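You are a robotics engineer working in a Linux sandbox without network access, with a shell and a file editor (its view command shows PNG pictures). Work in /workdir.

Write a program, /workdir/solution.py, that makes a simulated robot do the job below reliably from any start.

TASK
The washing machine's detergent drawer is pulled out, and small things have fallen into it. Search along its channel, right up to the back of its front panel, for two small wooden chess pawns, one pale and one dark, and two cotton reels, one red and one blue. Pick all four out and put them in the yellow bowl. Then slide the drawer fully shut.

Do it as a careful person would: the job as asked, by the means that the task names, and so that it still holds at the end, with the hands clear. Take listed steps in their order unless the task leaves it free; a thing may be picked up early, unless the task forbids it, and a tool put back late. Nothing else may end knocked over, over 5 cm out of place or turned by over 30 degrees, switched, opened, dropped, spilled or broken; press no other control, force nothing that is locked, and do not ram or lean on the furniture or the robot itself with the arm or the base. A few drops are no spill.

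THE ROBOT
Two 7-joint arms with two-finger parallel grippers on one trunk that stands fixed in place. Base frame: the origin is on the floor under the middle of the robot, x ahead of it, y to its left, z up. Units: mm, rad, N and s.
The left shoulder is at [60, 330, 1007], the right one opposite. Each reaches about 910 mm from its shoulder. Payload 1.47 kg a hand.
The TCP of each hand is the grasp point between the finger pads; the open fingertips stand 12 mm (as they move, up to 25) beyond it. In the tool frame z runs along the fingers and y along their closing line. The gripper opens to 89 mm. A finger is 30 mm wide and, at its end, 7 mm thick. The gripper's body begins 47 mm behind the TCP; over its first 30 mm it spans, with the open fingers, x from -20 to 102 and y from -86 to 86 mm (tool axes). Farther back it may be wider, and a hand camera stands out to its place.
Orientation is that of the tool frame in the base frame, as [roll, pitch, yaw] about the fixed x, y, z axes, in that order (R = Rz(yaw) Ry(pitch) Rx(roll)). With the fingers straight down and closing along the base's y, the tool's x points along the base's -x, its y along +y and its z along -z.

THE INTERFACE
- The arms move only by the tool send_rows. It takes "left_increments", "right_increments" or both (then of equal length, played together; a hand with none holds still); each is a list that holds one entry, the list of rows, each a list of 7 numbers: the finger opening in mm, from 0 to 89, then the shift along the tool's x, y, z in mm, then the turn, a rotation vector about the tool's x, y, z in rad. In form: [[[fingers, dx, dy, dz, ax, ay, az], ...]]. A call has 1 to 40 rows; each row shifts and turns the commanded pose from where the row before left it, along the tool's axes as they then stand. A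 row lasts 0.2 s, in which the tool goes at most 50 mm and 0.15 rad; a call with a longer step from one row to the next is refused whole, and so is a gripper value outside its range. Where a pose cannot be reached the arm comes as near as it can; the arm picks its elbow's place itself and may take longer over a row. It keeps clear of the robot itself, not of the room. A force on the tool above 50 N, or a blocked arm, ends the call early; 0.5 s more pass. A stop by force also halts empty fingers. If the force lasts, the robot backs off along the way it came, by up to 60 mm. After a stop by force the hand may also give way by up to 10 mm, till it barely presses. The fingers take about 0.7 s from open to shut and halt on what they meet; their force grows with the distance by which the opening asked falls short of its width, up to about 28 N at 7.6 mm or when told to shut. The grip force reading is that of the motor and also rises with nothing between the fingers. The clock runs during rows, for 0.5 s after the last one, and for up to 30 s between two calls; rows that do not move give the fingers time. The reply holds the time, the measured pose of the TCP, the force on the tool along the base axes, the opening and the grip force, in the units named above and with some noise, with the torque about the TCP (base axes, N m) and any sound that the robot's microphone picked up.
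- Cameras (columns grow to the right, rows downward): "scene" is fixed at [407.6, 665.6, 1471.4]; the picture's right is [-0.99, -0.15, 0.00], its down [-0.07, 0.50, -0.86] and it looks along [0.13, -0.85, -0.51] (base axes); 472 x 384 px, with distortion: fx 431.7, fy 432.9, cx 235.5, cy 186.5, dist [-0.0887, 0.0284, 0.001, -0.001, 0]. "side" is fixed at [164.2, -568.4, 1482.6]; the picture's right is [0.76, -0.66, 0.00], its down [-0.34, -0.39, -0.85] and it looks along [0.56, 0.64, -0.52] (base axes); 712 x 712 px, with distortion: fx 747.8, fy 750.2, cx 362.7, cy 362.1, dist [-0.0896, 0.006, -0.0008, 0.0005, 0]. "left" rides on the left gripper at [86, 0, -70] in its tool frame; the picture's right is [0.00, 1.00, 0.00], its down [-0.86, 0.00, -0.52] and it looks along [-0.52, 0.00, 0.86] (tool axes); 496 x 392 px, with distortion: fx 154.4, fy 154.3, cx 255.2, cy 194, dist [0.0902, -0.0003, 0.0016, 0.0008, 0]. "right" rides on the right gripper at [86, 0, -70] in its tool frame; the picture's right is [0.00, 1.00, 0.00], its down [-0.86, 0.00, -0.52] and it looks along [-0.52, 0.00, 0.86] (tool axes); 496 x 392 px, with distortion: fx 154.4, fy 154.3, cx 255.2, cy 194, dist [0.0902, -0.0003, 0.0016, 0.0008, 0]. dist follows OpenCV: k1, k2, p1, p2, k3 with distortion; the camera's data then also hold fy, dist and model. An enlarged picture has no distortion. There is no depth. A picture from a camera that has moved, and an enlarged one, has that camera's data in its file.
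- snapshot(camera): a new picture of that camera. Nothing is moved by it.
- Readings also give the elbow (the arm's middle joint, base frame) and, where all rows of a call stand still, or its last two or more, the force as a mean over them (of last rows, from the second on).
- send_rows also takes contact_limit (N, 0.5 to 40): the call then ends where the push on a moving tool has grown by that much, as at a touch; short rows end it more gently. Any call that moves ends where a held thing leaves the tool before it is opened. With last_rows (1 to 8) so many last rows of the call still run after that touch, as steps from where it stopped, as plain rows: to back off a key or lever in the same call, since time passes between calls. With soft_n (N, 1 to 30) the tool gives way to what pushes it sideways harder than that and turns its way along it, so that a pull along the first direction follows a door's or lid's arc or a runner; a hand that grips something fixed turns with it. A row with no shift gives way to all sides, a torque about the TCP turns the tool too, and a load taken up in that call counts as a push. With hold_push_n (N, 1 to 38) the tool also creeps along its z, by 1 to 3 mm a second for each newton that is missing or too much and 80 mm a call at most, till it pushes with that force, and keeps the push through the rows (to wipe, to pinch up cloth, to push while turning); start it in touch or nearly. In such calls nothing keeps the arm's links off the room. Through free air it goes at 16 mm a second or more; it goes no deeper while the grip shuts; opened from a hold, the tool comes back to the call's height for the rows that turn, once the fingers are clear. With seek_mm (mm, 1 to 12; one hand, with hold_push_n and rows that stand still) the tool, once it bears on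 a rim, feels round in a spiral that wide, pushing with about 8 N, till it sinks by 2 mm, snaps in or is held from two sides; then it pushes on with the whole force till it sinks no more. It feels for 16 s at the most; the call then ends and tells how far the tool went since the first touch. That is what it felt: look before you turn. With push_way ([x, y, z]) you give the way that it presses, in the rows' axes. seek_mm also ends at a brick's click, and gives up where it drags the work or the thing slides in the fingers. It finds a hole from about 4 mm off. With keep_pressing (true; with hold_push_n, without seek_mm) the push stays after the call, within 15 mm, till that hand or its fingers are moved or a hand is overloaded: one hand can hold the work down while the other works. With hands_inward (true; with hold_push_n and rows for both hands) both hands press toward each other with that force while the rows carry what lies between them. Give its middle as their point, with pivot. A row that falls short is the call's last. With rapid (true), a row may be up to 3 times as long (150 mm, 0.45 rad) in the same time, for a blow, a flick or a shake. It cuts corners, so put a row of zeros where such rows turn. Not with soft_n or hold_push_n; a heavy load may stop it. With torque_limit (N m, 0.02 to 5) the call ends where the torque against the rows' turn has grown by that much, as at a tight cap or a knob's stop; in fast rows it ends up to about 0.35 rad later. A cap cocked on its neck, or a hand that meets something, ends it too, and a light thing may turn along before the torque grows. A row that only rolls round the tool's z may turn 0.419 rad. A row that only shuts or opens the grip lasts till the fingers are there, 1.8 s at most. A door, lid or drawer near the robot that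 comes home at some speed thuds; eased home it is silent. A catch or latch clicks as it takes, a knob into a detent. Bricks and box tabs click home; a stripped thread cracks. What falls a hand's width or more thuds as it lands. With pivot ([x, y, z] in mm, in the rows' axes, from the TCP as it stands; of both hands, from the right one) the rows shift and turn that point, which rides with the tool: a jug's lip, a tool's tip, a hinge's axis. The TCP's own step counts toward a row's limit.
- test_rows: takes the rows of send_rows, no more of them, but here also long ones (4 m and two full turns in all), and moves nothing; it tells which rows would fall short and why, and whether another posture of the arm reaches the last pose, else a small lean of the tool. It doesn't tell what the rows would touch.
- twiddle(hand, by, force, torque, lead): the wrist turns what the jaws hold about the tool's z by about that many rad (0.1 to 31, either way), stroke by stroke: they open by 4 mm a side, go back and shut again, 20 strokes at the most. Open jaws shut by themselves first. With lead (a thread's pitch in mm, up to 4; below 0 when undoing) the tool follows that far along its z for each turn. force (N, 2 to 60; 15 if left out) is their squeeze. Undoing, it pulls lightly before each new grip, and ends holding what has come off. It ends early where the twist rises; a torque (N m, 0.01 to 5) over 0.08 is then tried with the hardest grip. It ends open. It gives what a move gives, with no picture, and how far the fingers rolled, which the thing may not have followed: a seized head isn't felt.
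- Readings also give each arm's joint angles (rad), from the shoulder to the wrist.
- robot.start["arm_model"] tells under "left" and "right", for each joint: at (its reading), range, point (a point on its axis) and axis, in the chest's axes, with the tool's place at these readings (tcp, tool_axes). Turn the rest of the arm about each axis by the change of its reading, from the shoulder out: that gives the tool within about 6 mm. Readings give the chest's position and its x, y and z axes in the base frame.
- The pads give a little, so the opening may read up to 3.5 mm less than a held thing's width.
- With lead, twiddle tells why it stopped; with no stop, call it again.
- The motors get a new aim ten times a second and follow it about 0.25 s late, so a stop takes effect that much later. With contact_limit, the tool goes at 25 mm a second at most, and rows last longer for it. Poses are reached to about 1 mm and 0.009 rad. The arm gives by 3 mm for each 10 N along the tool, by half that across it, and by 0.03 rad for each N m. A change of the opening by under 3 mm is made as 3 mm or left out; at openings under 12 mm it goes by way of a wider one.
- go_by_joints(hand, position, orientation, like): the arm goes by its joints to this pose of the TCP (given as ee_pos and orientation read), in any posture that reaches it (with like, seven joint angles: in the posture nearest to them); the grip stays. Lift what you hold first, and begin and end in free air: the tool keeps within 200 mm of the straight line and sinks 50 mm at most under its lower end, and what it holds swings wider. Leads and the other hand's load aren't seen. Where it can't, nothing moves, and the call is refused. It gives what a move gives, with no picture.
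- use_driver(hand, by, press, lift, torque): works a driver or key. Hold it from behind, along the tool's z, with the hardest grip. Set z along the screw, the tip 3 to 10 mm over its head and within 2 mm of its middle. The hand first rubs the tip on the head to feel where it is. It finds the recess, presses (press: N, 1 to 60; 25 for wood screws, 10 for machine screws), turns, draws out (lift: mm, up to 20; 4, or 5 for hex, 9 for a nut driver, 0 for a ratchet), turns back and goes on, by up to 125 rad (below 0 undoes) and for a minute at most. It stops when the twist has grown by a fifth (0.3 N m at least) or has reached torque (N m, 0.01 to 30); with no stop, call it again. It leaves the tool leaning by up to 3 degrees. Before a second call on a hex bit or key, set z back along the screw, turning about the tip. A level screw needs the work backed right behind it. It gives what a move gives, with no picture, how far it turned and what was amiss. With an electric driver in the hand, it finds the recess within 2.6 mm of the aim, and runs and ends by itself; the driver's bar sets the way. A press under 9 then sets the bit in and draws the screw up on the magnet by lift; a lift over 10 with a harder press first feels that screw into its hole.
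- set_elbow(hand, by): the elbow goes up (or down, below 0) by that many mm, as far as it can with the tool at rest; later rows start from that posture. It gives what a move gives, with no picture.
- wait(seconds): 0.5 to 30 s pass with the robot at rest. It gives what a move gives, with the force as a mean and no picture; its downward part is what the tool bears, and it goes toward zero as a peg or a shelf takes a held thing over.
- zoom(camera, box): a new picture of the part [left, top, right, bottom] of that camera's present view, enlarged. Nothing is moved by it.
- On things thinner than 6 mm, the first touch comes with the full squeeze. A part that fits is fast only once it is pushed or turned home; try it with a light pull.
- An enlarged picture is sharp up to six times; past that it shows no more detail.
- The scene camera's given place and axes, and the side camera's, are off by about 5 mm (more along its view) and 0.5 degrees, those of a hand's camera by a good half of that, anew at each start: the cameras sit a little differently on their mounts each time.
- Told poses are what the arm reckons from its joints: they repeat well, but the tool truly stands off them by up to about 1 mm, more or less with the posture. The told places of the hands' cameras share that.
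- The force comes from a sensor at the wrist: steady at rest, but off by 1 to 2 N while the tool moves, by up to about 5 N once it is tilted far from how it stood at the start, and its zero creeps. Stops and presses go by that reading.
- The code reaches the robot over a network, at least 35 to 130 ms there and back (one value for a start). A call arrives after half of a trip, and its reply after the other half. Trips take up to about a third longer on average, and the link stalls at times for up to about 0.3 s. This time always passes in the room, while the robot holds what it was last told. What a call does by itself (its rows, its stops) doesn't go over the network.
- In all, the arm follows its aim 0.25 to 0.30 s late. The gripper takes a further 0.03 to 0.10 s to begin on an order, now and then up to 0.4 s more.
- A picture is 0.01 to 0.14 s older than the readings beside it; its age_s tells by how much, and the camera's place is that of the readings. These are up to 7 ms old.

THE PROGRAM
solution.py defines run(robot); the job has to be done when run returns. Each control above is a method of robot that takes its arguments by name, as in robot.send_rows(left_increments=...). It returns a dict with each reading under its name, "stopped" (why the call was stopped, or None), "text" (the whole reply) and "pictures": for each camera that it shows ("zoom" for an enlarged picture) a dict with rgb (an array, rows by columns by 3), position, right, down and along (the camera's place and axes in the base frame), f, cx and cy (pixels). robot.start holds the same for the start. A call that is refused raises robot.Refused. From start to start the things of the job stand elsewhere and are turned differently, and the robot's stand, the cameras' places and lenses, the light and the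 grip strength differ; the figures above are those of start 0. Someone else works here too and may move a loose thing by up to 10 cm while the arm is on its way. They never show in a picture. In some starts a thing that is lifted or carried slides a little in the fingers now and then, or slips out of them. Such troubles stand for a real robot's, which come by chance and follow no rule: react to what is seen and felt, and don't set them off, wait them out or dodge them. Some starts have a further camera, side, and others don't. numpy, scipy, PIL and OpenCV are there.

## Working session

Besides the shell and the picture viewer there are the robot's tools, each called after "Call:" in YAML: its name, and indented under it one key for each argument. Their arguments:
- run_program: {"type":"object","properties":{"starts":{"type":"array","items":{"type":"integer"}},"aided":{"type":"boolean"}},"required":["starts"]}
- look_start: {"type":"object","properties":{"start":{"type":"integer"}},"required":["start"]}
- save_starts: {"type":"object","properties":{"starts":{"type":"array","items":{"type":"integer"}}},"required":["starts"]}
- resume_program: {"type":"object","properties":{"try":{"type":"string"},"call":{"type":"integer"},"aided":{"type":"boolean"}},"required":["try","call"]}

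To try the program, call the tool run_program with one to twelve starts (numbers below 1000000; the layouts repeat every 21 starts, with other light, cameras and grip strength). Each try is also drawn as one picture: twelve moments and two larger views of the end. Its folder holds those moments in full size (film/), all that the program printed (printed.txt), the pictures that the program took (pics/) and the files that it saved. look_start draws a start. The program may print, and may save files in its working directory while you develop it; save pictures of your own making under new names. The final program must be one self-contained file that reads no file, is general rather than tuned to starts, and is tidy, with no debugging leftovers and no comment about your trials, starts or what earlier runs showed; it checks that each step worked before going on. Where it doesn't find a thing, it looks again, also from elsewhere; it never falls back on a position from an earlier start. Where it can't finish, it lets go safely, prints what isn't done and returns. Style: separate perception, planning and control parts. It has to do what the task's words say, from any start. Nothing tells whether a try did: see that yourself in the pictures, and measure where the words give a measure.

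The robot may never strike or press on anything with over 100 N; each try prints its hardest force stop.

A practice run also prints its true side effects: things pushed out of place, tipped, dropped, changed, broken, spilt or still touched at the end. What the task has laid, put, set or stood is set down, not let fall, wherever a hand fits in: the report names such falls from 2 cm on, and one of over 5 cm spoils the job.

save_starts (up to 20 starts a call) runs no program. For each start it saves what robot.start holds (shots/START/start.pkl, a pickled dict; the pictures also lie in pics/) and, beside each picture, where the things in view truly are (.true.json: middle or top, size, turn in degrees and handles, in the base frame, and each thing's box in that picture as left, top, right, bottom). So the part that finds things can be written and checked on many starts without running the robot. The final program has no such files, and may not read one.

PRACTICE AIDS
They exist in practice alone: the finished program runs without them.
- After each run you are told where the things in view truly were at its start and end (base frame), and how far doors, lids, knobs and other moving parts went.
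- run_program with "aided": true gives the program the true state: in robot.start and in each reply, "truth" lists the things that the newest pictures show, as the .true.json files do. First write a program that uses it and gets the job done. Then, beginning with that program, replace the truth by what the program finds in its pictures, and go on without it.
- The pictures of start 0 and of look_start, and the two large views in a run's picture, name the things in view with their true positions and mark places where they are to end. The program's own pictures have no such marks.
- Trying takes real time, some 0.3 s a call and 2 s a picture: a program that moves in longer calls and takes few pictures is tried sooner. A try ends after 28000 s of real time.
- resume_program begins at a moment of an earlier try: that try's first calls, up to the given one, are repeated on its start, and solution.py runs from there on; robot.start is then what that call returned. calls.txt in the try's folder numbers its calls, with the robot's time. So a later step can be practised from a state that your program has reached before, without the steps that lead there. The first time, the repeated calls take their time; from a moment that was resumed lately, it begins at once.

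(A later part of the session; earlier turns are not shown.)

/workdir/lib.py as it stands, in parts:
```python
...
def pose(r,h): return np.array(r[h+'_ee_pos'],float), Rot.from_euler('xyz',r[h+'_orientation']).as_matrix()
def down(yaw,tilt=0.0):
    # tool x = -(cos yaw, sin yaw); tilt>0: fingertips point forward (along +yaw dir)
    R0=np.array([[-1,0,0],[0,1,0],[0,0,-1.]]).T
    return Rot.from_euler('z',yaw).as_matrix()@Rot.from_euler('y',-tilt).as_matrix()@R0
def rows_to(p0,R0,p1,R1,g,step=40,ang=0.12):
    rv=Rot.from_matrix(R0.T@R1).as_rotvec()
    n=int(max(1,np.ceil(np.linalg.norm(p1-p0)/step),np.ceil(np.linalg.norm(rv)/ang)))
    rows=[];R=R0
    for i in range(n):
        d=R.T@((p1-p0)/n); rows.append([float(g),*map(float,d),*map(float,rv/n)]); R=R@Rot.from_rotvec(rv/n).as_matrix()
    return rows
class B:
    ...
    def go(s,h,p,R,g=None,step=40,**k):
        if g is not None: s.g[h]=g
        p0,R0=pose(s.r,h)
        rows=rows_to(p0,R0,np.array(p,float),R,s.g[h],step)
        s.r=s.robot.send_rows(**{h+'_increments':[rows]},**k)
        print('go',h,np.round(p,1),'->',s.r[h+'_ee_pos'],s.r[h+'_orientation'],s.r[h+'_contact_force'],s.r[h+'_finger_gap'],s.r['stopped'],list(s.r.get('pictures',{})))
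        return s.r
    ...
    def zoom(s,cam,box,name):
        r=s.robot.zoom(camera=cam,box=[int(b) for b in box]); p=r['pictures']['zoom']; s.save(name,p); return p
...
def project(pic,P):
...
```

View /workdir/pics/a.png

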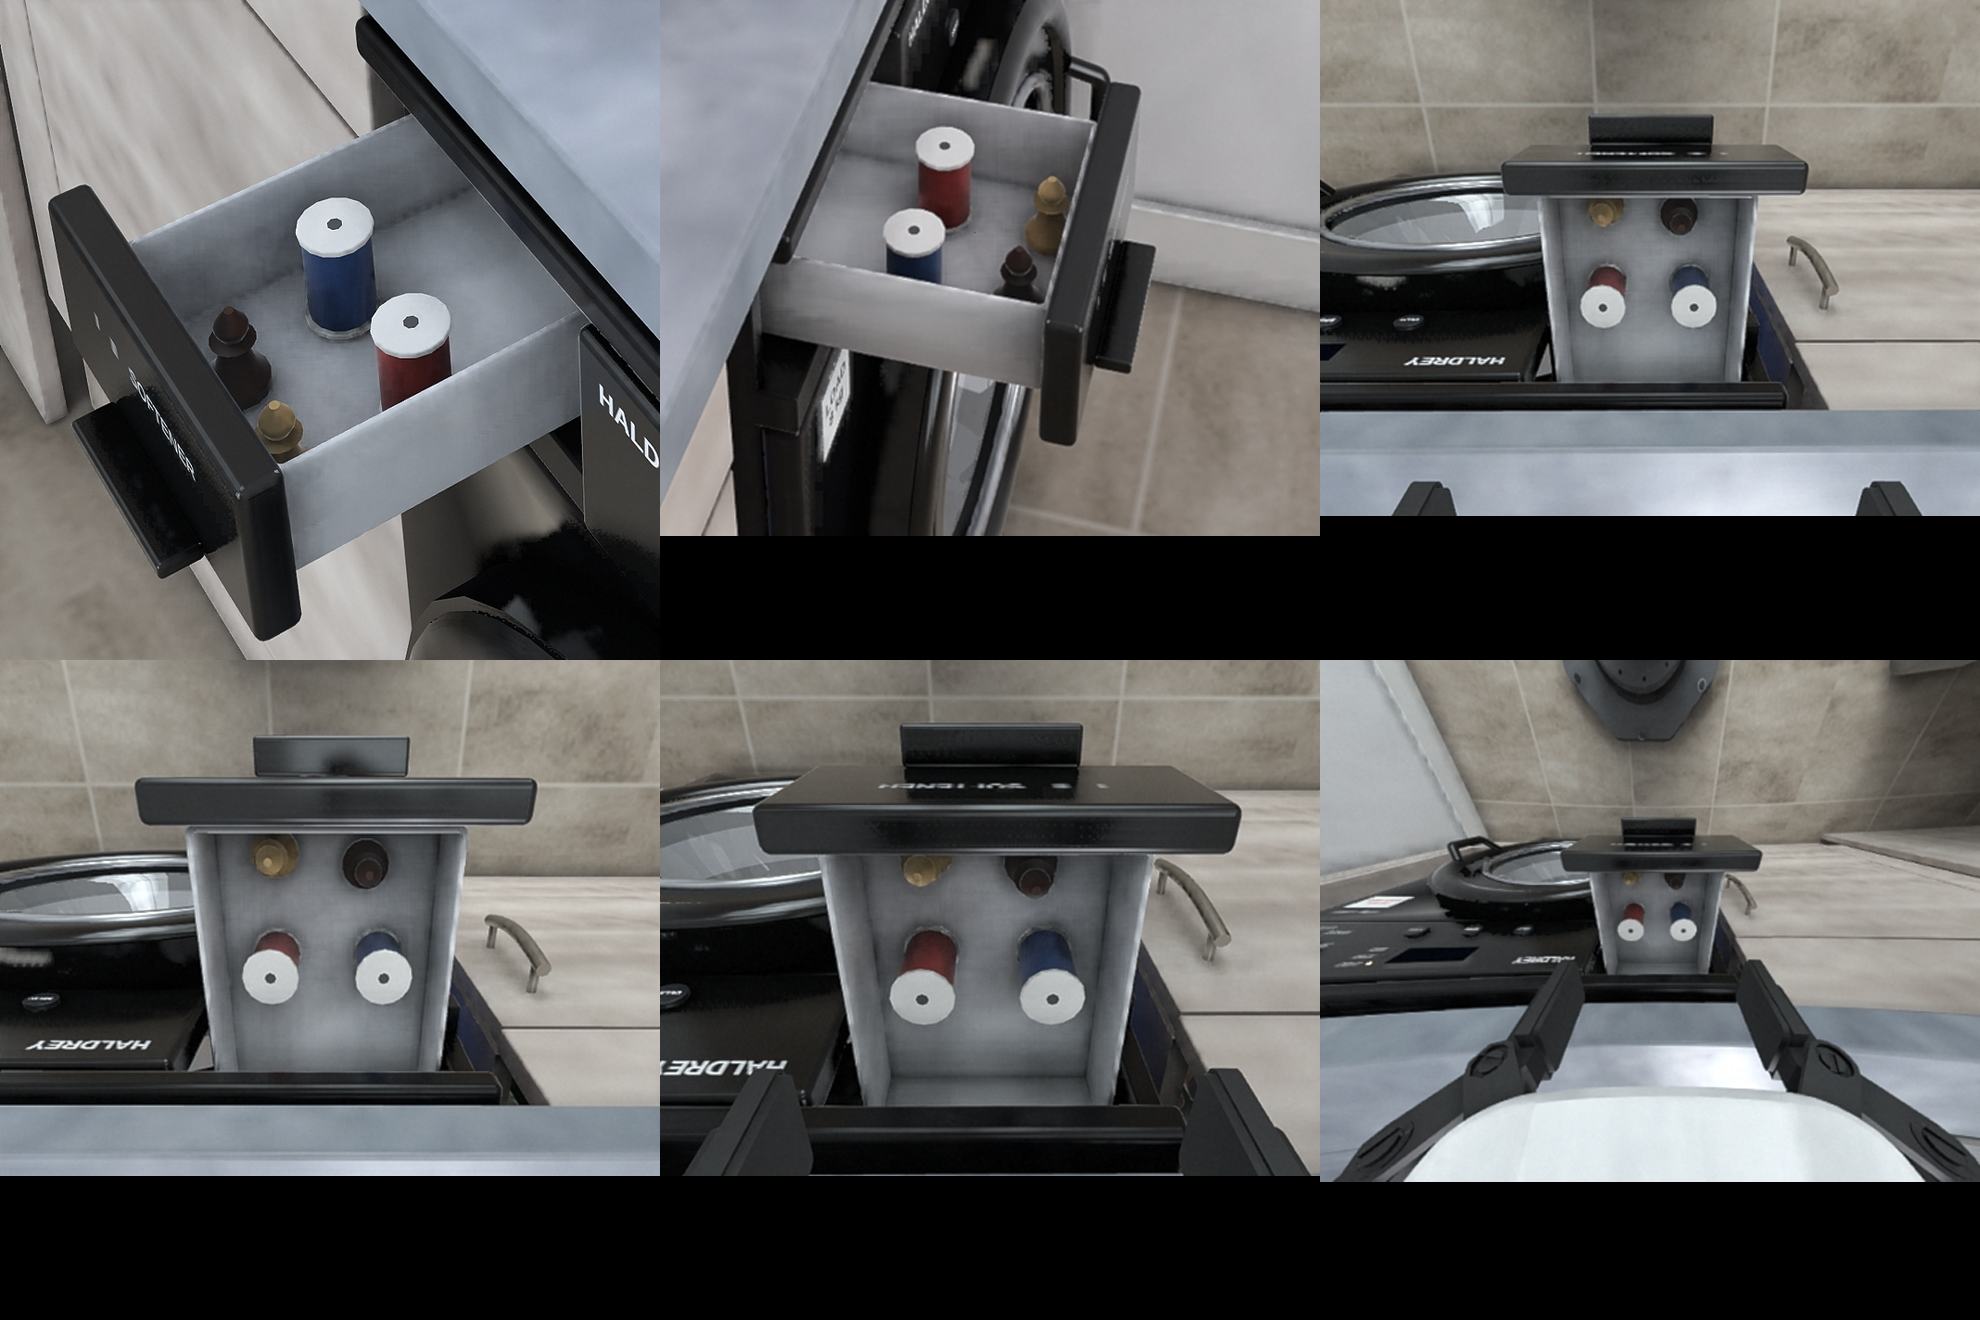

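View /workdir/runs/003_start0/film.png

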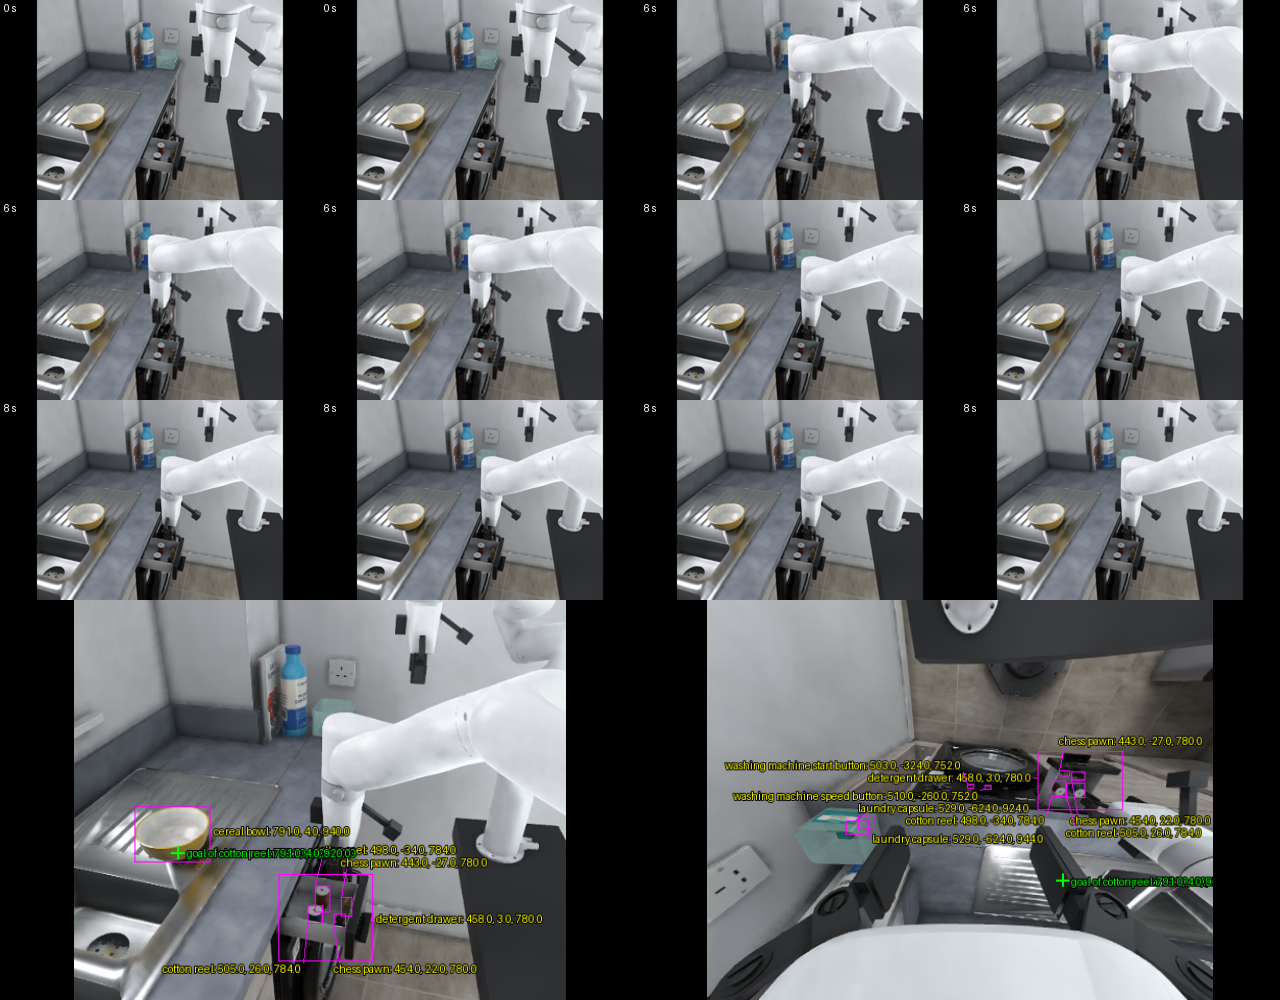

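```bash
cd /workdir; cat > geo.py <<'E'
import numpy as np,pickle,cv2
from lib import *
def ray(pic,u,v):
    if pic.get('dist') is not None:
        K=np.array([[pic['f'],0,pic['cx']],[0,pic.get('fy',pic['f']),pic['cy']],[0,0,1]])
        x,y=cv2.undistortPoints(np.array([[[u,v]]],float),K,np.array(pic['dist']))[0,0]
    else: x,y=(u-pic['cx'])/pic['f'],(v-pic['cy'])/pic['f']
    d=pic['along']+x*pic['right']+y*pic['down']; return d/np.linalg.norm(d)
def tri(obs):
    A=np.zeros((3,3));b=np.zeros(3)
    for pic,u,v in obs:
        d=ray(pic,u,v);M=np.eye(3)-np.outer(d,d);A+=M;b+=M@pic['position']
    P=np.linalg.solve(A,b)
    return P,[round(float(np.linalg.norm(np.cross(P-pic['position'],ray(pic,u,v)))),1) for pic,u,v in obs]
def onz(pic,u,v,z):
    d=ray(pic,u,v); return pic['position']+d*(z-pic['position'][2])/d[2]
def L(p): return pickle.load(open(p+'.pkl','rb'))['pic']
E
python3 - <<'E'
from geo import *
d='runs/003_start0/'
S,C,A,Bq,D=[L(d+n) for n in ['z0_side','z0_scene','z1','z2','z3']]
def f(p,x,y,ox,oy): k=p['rgb'].shape[1]/660; return (p,(x-ox+.5)*k-.5,(y-oy+.5)*k-.5)
s=lambda x,y:f(S,x,y,0,0); c=lambda x,y:f(C,x,y,660,0); a=lambda x,y:f(A,x,y,1320,0); b=lambda x,y:f(Bq,x,y,0,660); dd=lambda x,y:f(D,x,y,660,660)
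yaw=np.radians(-6.2); R=Rot.from_euler('z',yaw).as_matrix(); c0=np.array([458,3,0])
def show(n,o):
    P,e=tri(o); print(n,np.round(R.T@(P-c0),1),e)
show('red top',[s(411,322),c(945,146),a(1603,308),b(270,978),dd(922,999)])
show('red top hand',[a(1603,308),b(270,978),dd(922,999)])
show('blue top',[s(334,224),c(914,230),a(1694,308),b(383,978),dd(1052,999)])
show('blue top hand',[a(1694,308),b(383,978),dd(1052,999)])
show('panel back right(-y) top',[a(1502,192),b(141,824),dd(759,852)])
show('panel back left top',[a(1806,192),b(532,824),dd(1237,852)])
show('panel front right(-y) top',[a(1502,164),b(136,780),dd(753,807)])
show('panel front left top',[a(1808,163),b(537,781),dd(1241,806)])
show('handle front -y',[a(1589,115),b(254,738),dd(901,724)])
show('handle front +y',[a(1712,115),b(409,738),dd(1082,724)])
show('panel bottom front -y',[a(1531,145),dd(820,766)])
show('machine top corner',[a(1785,383),b(497,1072),dd(1180,1106)])
for z in (800,805,810,815):
  for o in (b(187,828),b(467,828),b(212,1070),b(444,1070)):
    print(z,np.round(R.T@(onz(*o,z)-c0),1),end=' ')
  print()
for o in (b(218,840),b(440,840),dd(889,1076),dd(1091,1076)):
    print('floor',np.round(R.T@(onz(*o,760)-c0),1))
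for z in (870,880,900,910):
  print(z,[np.round(R.T@(onz(*o,z)-c0),1) for o in (a(1650,410),b(330,1105),a(1650,446),b(330,1160))])
show('wall top -y front',[s(275,466),c(1095,123),b(187,828)])
E
```

```text
red top [ 44.8 -33.4 812.7] [13.0, 10.6, 2.5, 2.7, 2.7]
red top hand [ 49.8 -32.3 805. ] [0.3, 0.3, 0.2]
blue top [ 44.1  25.2 813.9] [13.2, 10.1, 2.7, 2.5, 2.0]
blue top hand [ 49.4  27.9 805.7] [0.4, 0.3, 0.4]
panel back right(-y) top [-26.  -83.2 820.3] [0.8, 0.9, 0.4]
panel back left top [-27.1  85.7 825.5] [0.7, 0.9, 1.1]
panel front right(-y) top [-42.1 -80.6 822.8] [0.5, 0.2, 0.3]
panel front left top [-42.2  85.1 822.6] [0.5, 0.2, 0.6]
handle front -y [-59.9 -40.4 747.1] [0.3, 0.1, 0.2]
handle front +y [-60.1  39.6 751. ] [0.9, 0.3, 0.8]
panel bottom front -y [-41.4 -81.3 742.1] [0.0, 0.0]
machine top corner [ 92.3  88.1 830.9] [0.3, 0.5, 0.2]
800 [-22.3 -67.7 800. ] 800 [-22.4  63.9 800. ] 800 [109.  -71.3 800. ] 800 [108.5  67.7 800. ] 
805 [-22.8 -66.4 805. ] 805 [-22.9  62.8 805. ] 805 [106.1 -70.  805. ] 805 [105.6  66.5 805. ] 
810 [-23.2 -65.2 810. ] 810 [-23.3  61.6 810. ] 810 [103.3 -68.6 810. ] 810 [102.8  65.3 810. ] 
815 [-23.7 -63.9 815. ] 815 [-23.7  60.5 815. ] 815 [100.4 -67.3 815. ] 815 [ 99.9  64.  815. ] 
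floor [-12.9 -61.9 760. ]
floor [-13.   59.2 760. ]
floor [140.5 -65.  760. ]
floor [140.6  62.8 760. ]
870 [array([ 87.2,  -1.2, 870. ]), array([ 87.2,   0. , 870. ]), array([114.2,  -1.3, 870. ]), array([119.9,   0. , 870. ])]
880 [array([ 80.3,  -1.1, 880. ]), array([8.06e+01, 1.00e-01, 8.80e+02]), array([106.3,  -1.3, 880. ]), array([1.116e+02, 1.000e-01, 8.800e+02])]
900 [array([ 66.4,  -1. , 900. ]), array([6.72e+01, 3.00e-01, 9.00e+02]), array([ 90.3,  -1.1, 900. ]), array([9.5e+01, 3.0e-01, 9.0e+02])]
910 [array([ 5.95e+01, -9.00e-01,  9.10e+02]), array([6.06e+01, 4.00e-01, 9.10e+02]), array([ 82.3,  -1. , 910. ]), array([8.67e+01, 4.00e-01, 9.10e+02])]
wall top -y front [-26.1 -68.5 815. ] [12.1, 10.6, 5.1]
```

```bash
cd /workdir; cat > body.py <<'E'
def run(robot):
    b=B(robot)
    T=robot.start['truth']
    S=robot.start['pictures']['side']
    def zat(cam,pic,P,w,name):
        u,v=project(pic,P)[0]; return b.zoom(cam,[u-w,v-w,u+w,v+w],name)
    zat('side',S,np.array([454,22,780.]),45,'pawn')
    r=b.go('right',[200,-480,1150],down(0))
    P=S['position']+S['along']*720+S['down']*60
    z=S['down']
    for name,x in (('front',-S['along']),('sideview',-S['right'])):
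        R=np.stack([x,np.cross(z,x),z],1)
        for g in (89,40,20):
            b.go('left',P,R,g); b.go('left',P,R,g); b.r=robot.wait(seconds=0.7)
            if g==89: zat('side',S,P-z*90,150,name+'_all')
            zat('side',S,P-z*25,75,name+f'_{g}')
E
cat lib.py body.py > solution.py
```

```text
(no output)
```

Call:
run_program:
  starts: [0]
  aided: true

```text
start 0: the program ran to its end; ended at 26 s after 28 calls; force stops 0; side effects: none; picture: runs/004_start0/film.png
truly, at the start (base frame, mm): chess pawn middle [443.0, -27.0, 780.0], turned -121.0 degrees; cereal bowl middle [791.0, 4.0, 940.0], turned -159.0 degrees; chess pawn middle [454.0, 22.0, 780.0], turned -178.0 degrees; cotton reel middle [498.0, -34.0, 784.0], turned -96.0 degrees; cotton reel middle [505.0, 26.0, 784.0], turned -96.0 degrees; detergent drawer middle [458.0, 3.0, 780.0], slid to 130.0 (shut 0.0, open 130.0)
truly, at the end (base frame, mm): chess pawn middle [443.0, -27.0, 780.0], turned -121.0 degrees; cereal bowl middle [791.0, 4.0, 940.0], turned -159.0 degrees; chess pawn middle [454.0, 22.0, 780.0], turned -178.0 degrees; cotton reel middle [498.0, -34.0, 784.0], turned -96.0 degrees; cotton reel middle [505.0, 26.0, 784.0], turned -96.0 degrees; detergent drawer middle [458.0, 3.0, 780.0], slid to 130.0 (shut 0.0, open 130.0); washing machine delay button middle [517.0, -195.0, 752.0], slid to -0.0 (shut 0.0, open 2.0); washing machine speed button middle [510.0, -260.0, 752.0], slid to -0.0 (shut 0.0, open 2.0); washing machine start button middle [503.0, -324.0, 752.0], slid to -0.0 (shut 0.0, open 2.0); laundry capsule middle [529.0, -624.0, 944.0], turned -96.0 degrees; washing machine programme dial middle [484.0, -435.0, 776.0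], turned to 0.0 degrees (shut 0.0, open 315.0); laundry capsule tub middle [549.0, -651.0, 952.0], turned -96.0 degrees
truly, parts that move: detergent drawer slides from 0 (shut) to 130 (open) mm: 130 at the start, 130 to 130 on the way, 130 at the end; washing machine delay button slides from 0 (shut) to 2 (open) mm: -0 at the start, -0 to -0 on the way, -0 at the end; washing machine speed button slides from 0 (shut) to 2 (open) mm: -0 at the start, -0 to -0 on the way, -0 at the end; washing machine start button slides from 0 (shut) to 2 (open) mm: -0 at the start, -0 to -0 on the way, -0 at the end; washing machine programme dial turns from 0 (shut) to 315 (open) degrees: 0 at the start, 0 to 0 on the way, 0 at the end
go right [ 200 -480 1150] -> [199.9, -479.5, 1149.6] [3.14, 0.0, 3.142] [-0.2, 0.3, -0.4] 88.7 None []
go left [ 546.7 -127.8 1056.5] -> [541.0, -119.1, 1058.5] [-3.138, -0.536, -2.307] [0.5, 0.0, -0.2] 88.7 None []
go left [ 546.7 -127.8 1056.5] -> [541.7, -120.2, 1059.8] [-3.134, -0.536, -2.3] [1.0, 0.3, 0.0] 88.7 None []
go left [ 546.7 -127.8 1056.5] -> [541.3, -121.6, 1057.7] [-3.136, -0.539, -2.301] [0.7, -0.1, 0.3] 40.0 None []
go left [ 546.7 -127.8 1056.5] -> [541.3, -121.6, 1057.8] [-3.136, -0.539, -2.301] [0.5, -0.1, 0.3] 40.0 None []
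go left [ 546.7 -127.8 1056.5] -> [542.3, -122.5, 1056.8] [-3.134, -0.54, -2.3] [0.5, 0.0, 0.2] 20.1 None []
go left [ 546.7 -127.8 1056.5] -> [542.5, -123.2, 1056.1] [-3.14, -0.546, -2.288] [0.6, -0.3, 0.2] 20.1 None []
go left [ 546.7 -127.8 1056.5] -> [542.7, -124.2, 1054.9] [-2.761, -0.394, -3.092] [0.3, -0.2, 0.4] 88.7 None []
go left [ 546.7 -127.8 1056.5] -> [542.8, -125.2, 1054.6] [-2.651, -0.236, 2.843] [0.6, 0.2, 0.2] 88.7 None []
go left [ 546.7 -127.8 1056.5] -> [543.8, -125.2, 1054.1] [-2.609, -0.117, 2.632] [0.5, -0.2, 0.2] 39.6 None []
go left [ 546.7 -127.8 1056.5] -> [543.6, -126.4, 1055.0] [-2.597, -0.054, 2.531] [0.5, 0.1, 0.3] 39.6 None []
go left [ 546.7 -127.8 1056.5] -> [543.2, -125.3, 1054.5] [-2.597, -0.042, 2.501] [0.3, 0.0, 0.5] 19.6 None []
go left [ 546.7 -127.8 1056.5] -> [543.5, -125.2, 1054.7] [-2.588, -0.033, 2.487] [0.0, -0.3, 0.6] 19.6 None []
```

```bash
cd /workdir; python3 - <<'E'
from geo import *
d='runs/004_start0/'
ims=[]
for n,plane in [('front_all',0),('front_40',0),('sideview_all',1),('sideview_20',1)]:
    D=pickle.load(open(d+n+'.pkl','rb')); pic=D['pic']; p,R=pose(D['r'],'left')
    if 'all' in n: s=2.4; W=720; a0,b0=-150,-250
    else: s=5; W=720; a0,b0=-72,-104
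    aa,bb=np.meshgrid(a0+np.arange(W)/s,b0+np.arange(W)/s)
    ax=R[:,1] if plane==0 else R[:,0]
    P=p+aa[...,None]*ax+bb[...,None]*R[:,2]
    uv=project(pic,P.reshape(-1,3)).reshape(W,W,2).astype(np.float32)
    im=cv2.remap(pic['rgb'],uv[...,0],uv[...,1],cv2.INTER_LINEAR)
    im=(255*(im/255.)**0.6).astype(np.uint8)
    st=20 if 'all' in n else 10
    for t in range(-260,200,st):
        x=int((t-a0)*s);y=int((t-b0)*s)
        o=im.copy(); cv2.line(o,(x,0),(x,W),(255,0,0),1); cv2.line(o,(0,y),(W,y),(255,0,0),1); im=cv2.addWeighted(o,.25,im,.75,0)
        cv2.putText(im,str(t),(x,12),0,.35,(255,255,0)); cv2.putText(im,str(t),(0,y),0,.35,(255,255,0))
    ims.append(im)
cv2.imwrite('pics/a.png',np.vstack([np.hstack(ims[:2]),np.hstack(ims[2:])])[...,::-1])
cv2.imwrite('pics/b.png',(255*(L(d+'pawn')['rgb'][...,::-1]/255.)**.6).astype(np.uint8))
E
```

```text
(no output)
```

View /workdir/pics/a.png

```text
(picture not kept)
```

View /workdir/pics/b.png

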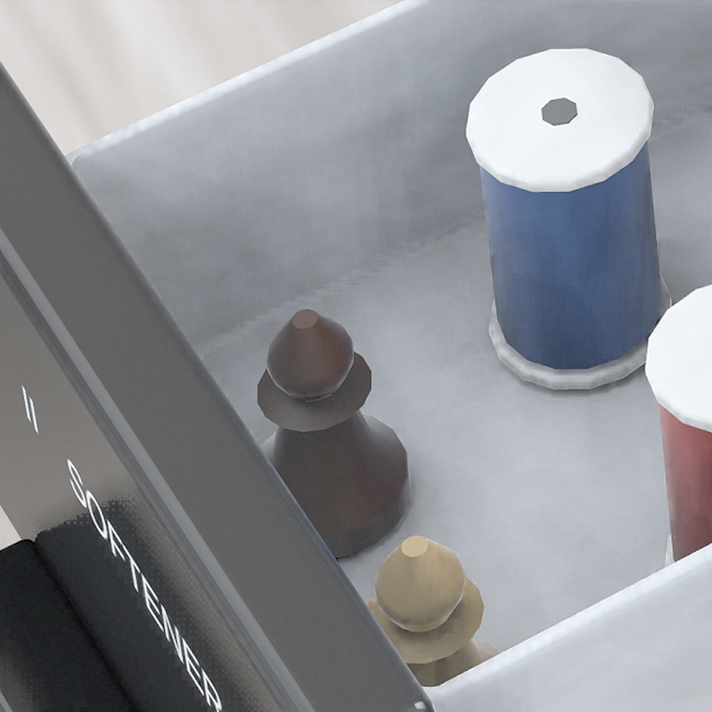

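```bash
cd /workdir; cat > body.py <<'E'
def run(robot):
    b=B(robot)
    T=robot.start['truth']
    dr=[t for t in T if t['name']=='detergent drawer'][0]
    c=np.array(dr['centre']); c[2]=0; yaw=np.radians(-6.2); Rd=Rot.from_euler('z',yaw).as_matrix()
    W=lambda u,v,z: c+Rd@np.array([u,v,z])
    def loc(): return np.round(Rd.T@(np.array(b.r['left_ee_pos'])-c),1)
    def go(p,R,g=None,**k):
        if g is not None: b.g['left']=g
        p0,R0=pose(b.r,'left'); st=k.pop('step',40)
        b.r=robot.send_rows(left_increments=[rows_to(p0,R0,W(*p),R,b.g['left'],st)],**k)
    def probe(name,p0,p1,R,g):
        go(p0,R,g); go(p0,R,g)
        go(p1,R,g,step=0.8,contact_limit=2.5)
        l=loc(); st=b.r['stopped']; b.r=robot.wait(seconds=0.5)
        print(name,l,loc(),b.r['left_contact_force'],b.r['left_finger_gap'],st)
        go(p0,R,g)
    r=b.go('right',[330,-330,1200],down(0))
    R=down(yaw)
    go((10,-66,950),R,0)
    print(robot.test_rows(left_increments=[[[0,0,0,100,0,0,0],[0,0,0,0,0,0,1.5],[0,-700,0,0,0,0,0]]]))
    print(robot.test_rows(left_increments=[[[0,0,0,100,0,0,0]]])['text'])
    probe('wall top',(10,-66,848),(10,-66,822),R,0)
    go((0,-66,870),R)
    probe('panel top',(-38,-60,865),(-38,-60,836),R,0)
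    go((10,-110,870),R)
    for z in (830,815,805,795):
        probe(f'outer wall z{z}',(10,-102,z),(10,-74,z),R,0)
    go((10,-102,870),R)
    go((10,-66,870),R,20);go((10,-66,825),R,20);go((10,-66,825),R,0); b.r=robot.wait(seconds=0.5)
    print('pinch',loc(),b.r['left_finger_gap'],b.r['left_contact_force'])
    go((10,-66,825),R,20); go((10,-66,880),R,20)
    go((5,0,880),R,0)
    probe('panel back',(2,0,840),(-22,0,840),R,0)
    go((5,0,880),R,0)
    go((0,-140,880),R,0)
    probe('block vs worktop',(10,-140,810),(40,-140,810),R,0)
    probe('body vs worktop',(38,-140,865),(68,-140,865),R,0)
    go((30,-140,920),R,0)
    probe('finger vs worktop',(50,-140,920),(80,-140,920),R,0)
    go((50,-140,960),R,0)
    probe('worktop top',(110,-140,950),(110,-140,922),R,0)
    go((110,-140,1050),R,89)
    S=robot.start['pictures']['side']
    def zat(cam,pic,P,w,name):
        u,v=project(pic,P)[0]; return b.zoom(cam,[u-w,v-w,u+w,v+w],name)
    b.go('right',[360,-250,1250],down(0))
    for name,yw in (('sideview',np.arctan2(S['along'][1],S['along'][0])-np.pi/2+0.15),('front',np.arctan2(S['along'][1],S['along'][0]))):
        P=np.array([600,-40,1080.])
        for g in (40,):
            b.go('left',P,down(yw),g); b.go('left',P,down(yw),g); b.r=robot.wait(seconds=0.7)
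            zat('side',S,P+[0,0,80],150,name+'_all')
            zat('side',S,P+[0,0,25],75,name+f'_{g}')
E
cat lib.py body.py > solution.py
```

```text
(no output)
```

Call:
run_program:
  starts: [0]
  aided: true

```text
start 0: the program ran to its end; ended at 142 s after 85 calls; force stops 0; side effects: none; picture: runs/005_start0/film.png
truly, at the start (base frame, mm): chess pawn middle [443.0, -27.0, 780.0], turned -121.0 degrees; cereal bowl middle [791.0, 4.0, 940.0], turned -159.0 degrees; chess pawn middle [454.0, 22.0, 780.0], turned -178.0 degrees; cotton reel middle [498.0, -34.0, 784.0], turned -96.0 degrees; cotton reel middle [505.0, 26.0, 784.0], turned -96.0 degrees; detergent drawer middle [458.0, 3.0, 780.0], slid to 130.0 (shut 0.0, open 130.0)
truly, at the end (base frame, mm): chess pawn middle [443.0, -27.0, 780.0], turned -121.0 degrees; cereal bowl middle [791.0, 4.0, 940.0], turned -159.0 degrees; chess pawn middle [454.0, 22.0, 780.0], turned -178.0 degrees; cotton reel middle [498.0, -34.0, 784.0], turned -96.0 degrees; cotton reel middle [505.0, 26.0, 784.0], turned -96.0 degrees; detergent drawer middle [458.0, 3.0, 780.0], slid to 130.0 (shut 0.0, open 130.0); washing machine delay button middle [517.0, -195.0, 752.0], slid to -0.0 (shut 0.0, open 2.0); washing machine speed button middle [510.0, -260.0, 752.0], slid to -0.0 (shut 0.0, open 2.0); washing machine start button middle [503.0, -324.0, 752.0], slid to -0.0 (shut 0.0, open 2.0)
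truly, parts that move: detergent drawer slides from 0 (shut) to 130 (open) mm: 130 at the start, 130 to 130 on the way, 130 at the end; washing machine delay button slides from 0 (shut) to 2 (open) mm: -0 at the start, -0 to -0 on the way, -0 at the end; washing machine speed button slides from 0 (shut) to 2 (open) mm: -0 at the start, -0 to -0 on the way, -0 at the end; washing machine start button slides from 0 (shut) to 2 (open) mm: -0 at the start, -0 to -0 on the way, -0 at the end; washing machine programme dial turns from 0 (shut) to 315 (open) degrees: 0 at the start, 0 to 0 on the way, 0 at the end; washer door turns from 0 (shut) to 125 (open) degrees: 0 at the start, 0 to 0 on the way, 0 at the end
14.9] [-0.2, 0.0, -0.1] 0.0 stopped in row 30 (left hand): the force on the tool changed by as much as was asked; the commanded pose now lies on the row's line, as far along as the tool got
outer wall z805 [  9.5 -80.8 804.2] [  9.5 -80.8 804.2] [0.0, -0.3, -0.1] 0.0 stopped in row 31 (left hand): the force on the tool changed by as much as was asked; the commanded pose now lies on the row's line, as far along as the tool got
outer wall z795 [  9.9 -81.  795.3] [  9.9 -81.1 795.3] [-0.1, 0.0, -0.4] 0.0 stopped in row 30 (left hand): the force on the tool changed by as much as was asked; the commanded pose now lies on the row's line, as far along as the tool got
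pinch [ 10.7 -66.3 825.6] 2.7 [-0.2, 2.5, 0.2]
panel back [-1.550e+01 -4.000e-01  8.406e+02] [-1.550e+01 -4.000e-01  8.406e+02] [0.3, -0.1, 0.2] 0.0 stopped in row 24 (left hand): the force on the tool changed by as much as was asked; the commanded pose now lies on the row's line, as far along as the tool got
block vs worktop [  25.9 -140.4  809.8] [  25.8 -140.5  809.6] [-0.1, 0.3, 0.4] 0.0 stopped in row 24 (left hand): the force on the tool changed by as much as was asked; the commanded pose now lies on the row's line, as far along as the tool got
body vs worktop [  65.  -140.4  865.3] [  65.1 -140.5  865.3] [-0.3, 0.3, 0.1] 0.0 stopped in row 35 (left hand): the force on the tool changed by as much as was asked; the commanded pose now lies on the row's line, as far along as the tool got
finger vs worktop [  65.9 -140.2  920. ] [  65.9 -140.1  919.9] [-0.3, 0.0, -0.1] 0.0 stopped in row 23 (left hand): the force on the tool changed by as much as was asked; the commanded pose now lies on the row's line, as far along as the tool got
worktop top [ 110.3 -139.4  934.3] [ 110.3 -139.5  934.3] [-0.3, 0.1, 0.1] 0.0 stopped in row 24 (left hand): the force on the tool changed by as much as was asked; the commanded pose now lies on the row's line, as far along as the tool got
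go right [ 360 -250 1250] -> [359.9, -250.1, 1250.3] [-3.14, -0.002, -3.141] [0.3, 0.2, 0.0] 88.7 None []
go left [ 600.  -40. 1080.] -> [577.1, -86.4, 1036.7] [3.14, 0.005, 2.779] [-0.1, -0.1, -0.1] 40.5 None []
go left [ 600.  -40. 1080.] -> [583.1, -69.5, 1050.3] [-3.137, 0.007, 2.707] [0.1, -0.2, -0.1] 40.5 None []
go left [ 600.  -40. 1080.] -> [589.0, -54.5, 1062.9] [-3.133, 0.012, -2.958] [0.1, 0.4, -0.2] 40.5 None []
go left [ 600.  -40. 1080.] -> [590.1, -49.6, 1065.3] [-3.135, 0.012, -2.789] [-0.5, -0.2, -0.4] 40.5 None []
```

```bash
cd /workdir; head -c 2500 runs/005_start0/printed.txt | cut -c1-900; echo; tail -22 runs/005_start0/calls.txt; python3 - <<'E'
from geo import *
d='runs/005_start0/'
ims=[]
for n in ['sideview_all','sideview_40','front_all','front_40']:
    D=pickle.load(open(d+n+'.pkl','rb')); print(D['r']['text']) if n=='sideview_all' else 0
    ims.append((255*(cv2.resize(D['pic']['rgb'],(600,600))/255.)**0.6).astype(np.uint8))
cv2.imwrite('pics/a.png',np.vstack([np.hstack(ims[:2]),np.hstack(ims[2:])])[...,::-1])
E
```

```text
go right [ 330 -330 1200] -> [329.7, -329.8, 1199.3] [3.141, 0.0, -3.138] [-0.1, 0.4, -0.3] 88.7 None []
{'stopped': None, 'text': 'left hand would fall short: row 2, 3 (row 2: joint 7 at its end (1 is at the shoulder); short by 0.0 mm and 0.192 rad; no clear posture reaches the last pose from here)', 'left hand would fall short': 'row 2, 3 (row 2: joint 7 at its end (1 is at the shoulder); short by 0.0 mm and 0.192 rad; no clear posture reaches the last pose from here)', 'truth': [{'name': 'chess pawn', 'centre': [443.0, -27.0, 780.0], 'size': [26.0, 26.0, 40.0], 'yaw': -121.0, 'tilt': 0, 'foot_top_z': [760.0, 800.0]}, {'name': 'cereal bowl', 'centre': [791.0, 4.0, 940.0], 'size': [144.0, 140.0, 59.0], 'yaw': -159.0, 'tilt':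 0, 'foot_top_z': [910.0, 969.0]}, {'name': 'chess pawn', 'centre': [454.0, 22.0, 780.0], 'size': [26.0, 26.0, 40.0], 'yaw': -178.0, 'tilt': 0, 'foot_top_z': [760.0, 800.0]}, {'name': 'cotton reel', 'centre': [498.0, -34.0, 784.0], 'size': [30.0, 30.0, 48.0], 'yaw': -96

64 113.0 s send_rows
65 118.0 s send_rows
66 119.1 s wait
67 120.1 s send_rows
68 121.0 s send_rows
69 122.2 s send_rows
70 123.0 s send_rows
71 128.4 s send_rows
72 129.5 s wait
73 130.4 s send_rows
74 131.5 s send_rows
75 132.7 s send_rows
76 134.6 s send_rows
77 135.6 s send_rows
78 136.9 s wait
79 137.0 s zoom
80 137.1 s zoom
81 139.3 s send_rows
82 140.4 s send_rows
83 141.7 s wait
84 141.7 s zoom
85 141.8 s zoom
time: 136.9
left_ee_pos: [583.1, -69.3, 1049.4]
left_orientation: [-3.137, 0.005, 2.707]
left_contact_force: [-0.2, 0.1, -0.1]
left_mean force: [-0.26, -0.16, -0.1]
left_ft_torque: [-0.02, -0.03, 0.0]
left_finger_gap: 40.5
left_finger_force: 0.0
left_joint angles: [0.627, 0.97, 0.14, 0.332, -0.117, 1.836, -2.902]
left_elbow: [275.0, 165.0, 1130.0]
right_ee_pos: [360.1, -249.7, 1250.1]
right_orientation: [-3.14, -0.002, -3.14]
right_contact_force: [-0.1, 0.9, -0.1]
right_mean force: [-0.06, 0.81, -0.11]
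right_ft_torque: [-0.13, -0.02, 0.0]
right_finger_gap: 88.7
right_finger_force: 0.1
right_joint angles: [1.194, -0.478, -0.552, 1.548, -0.269, 1.997, -2.562]
right_elbow: [50.0, -428.8, 1287.9]
chest position: [-0.0, 0.0, 1006.9]
chest axes: [[1.0, 0.0, 0.0], [0.0, 1.0, 0.0], [0.0, 0.0, 1.0]]
```

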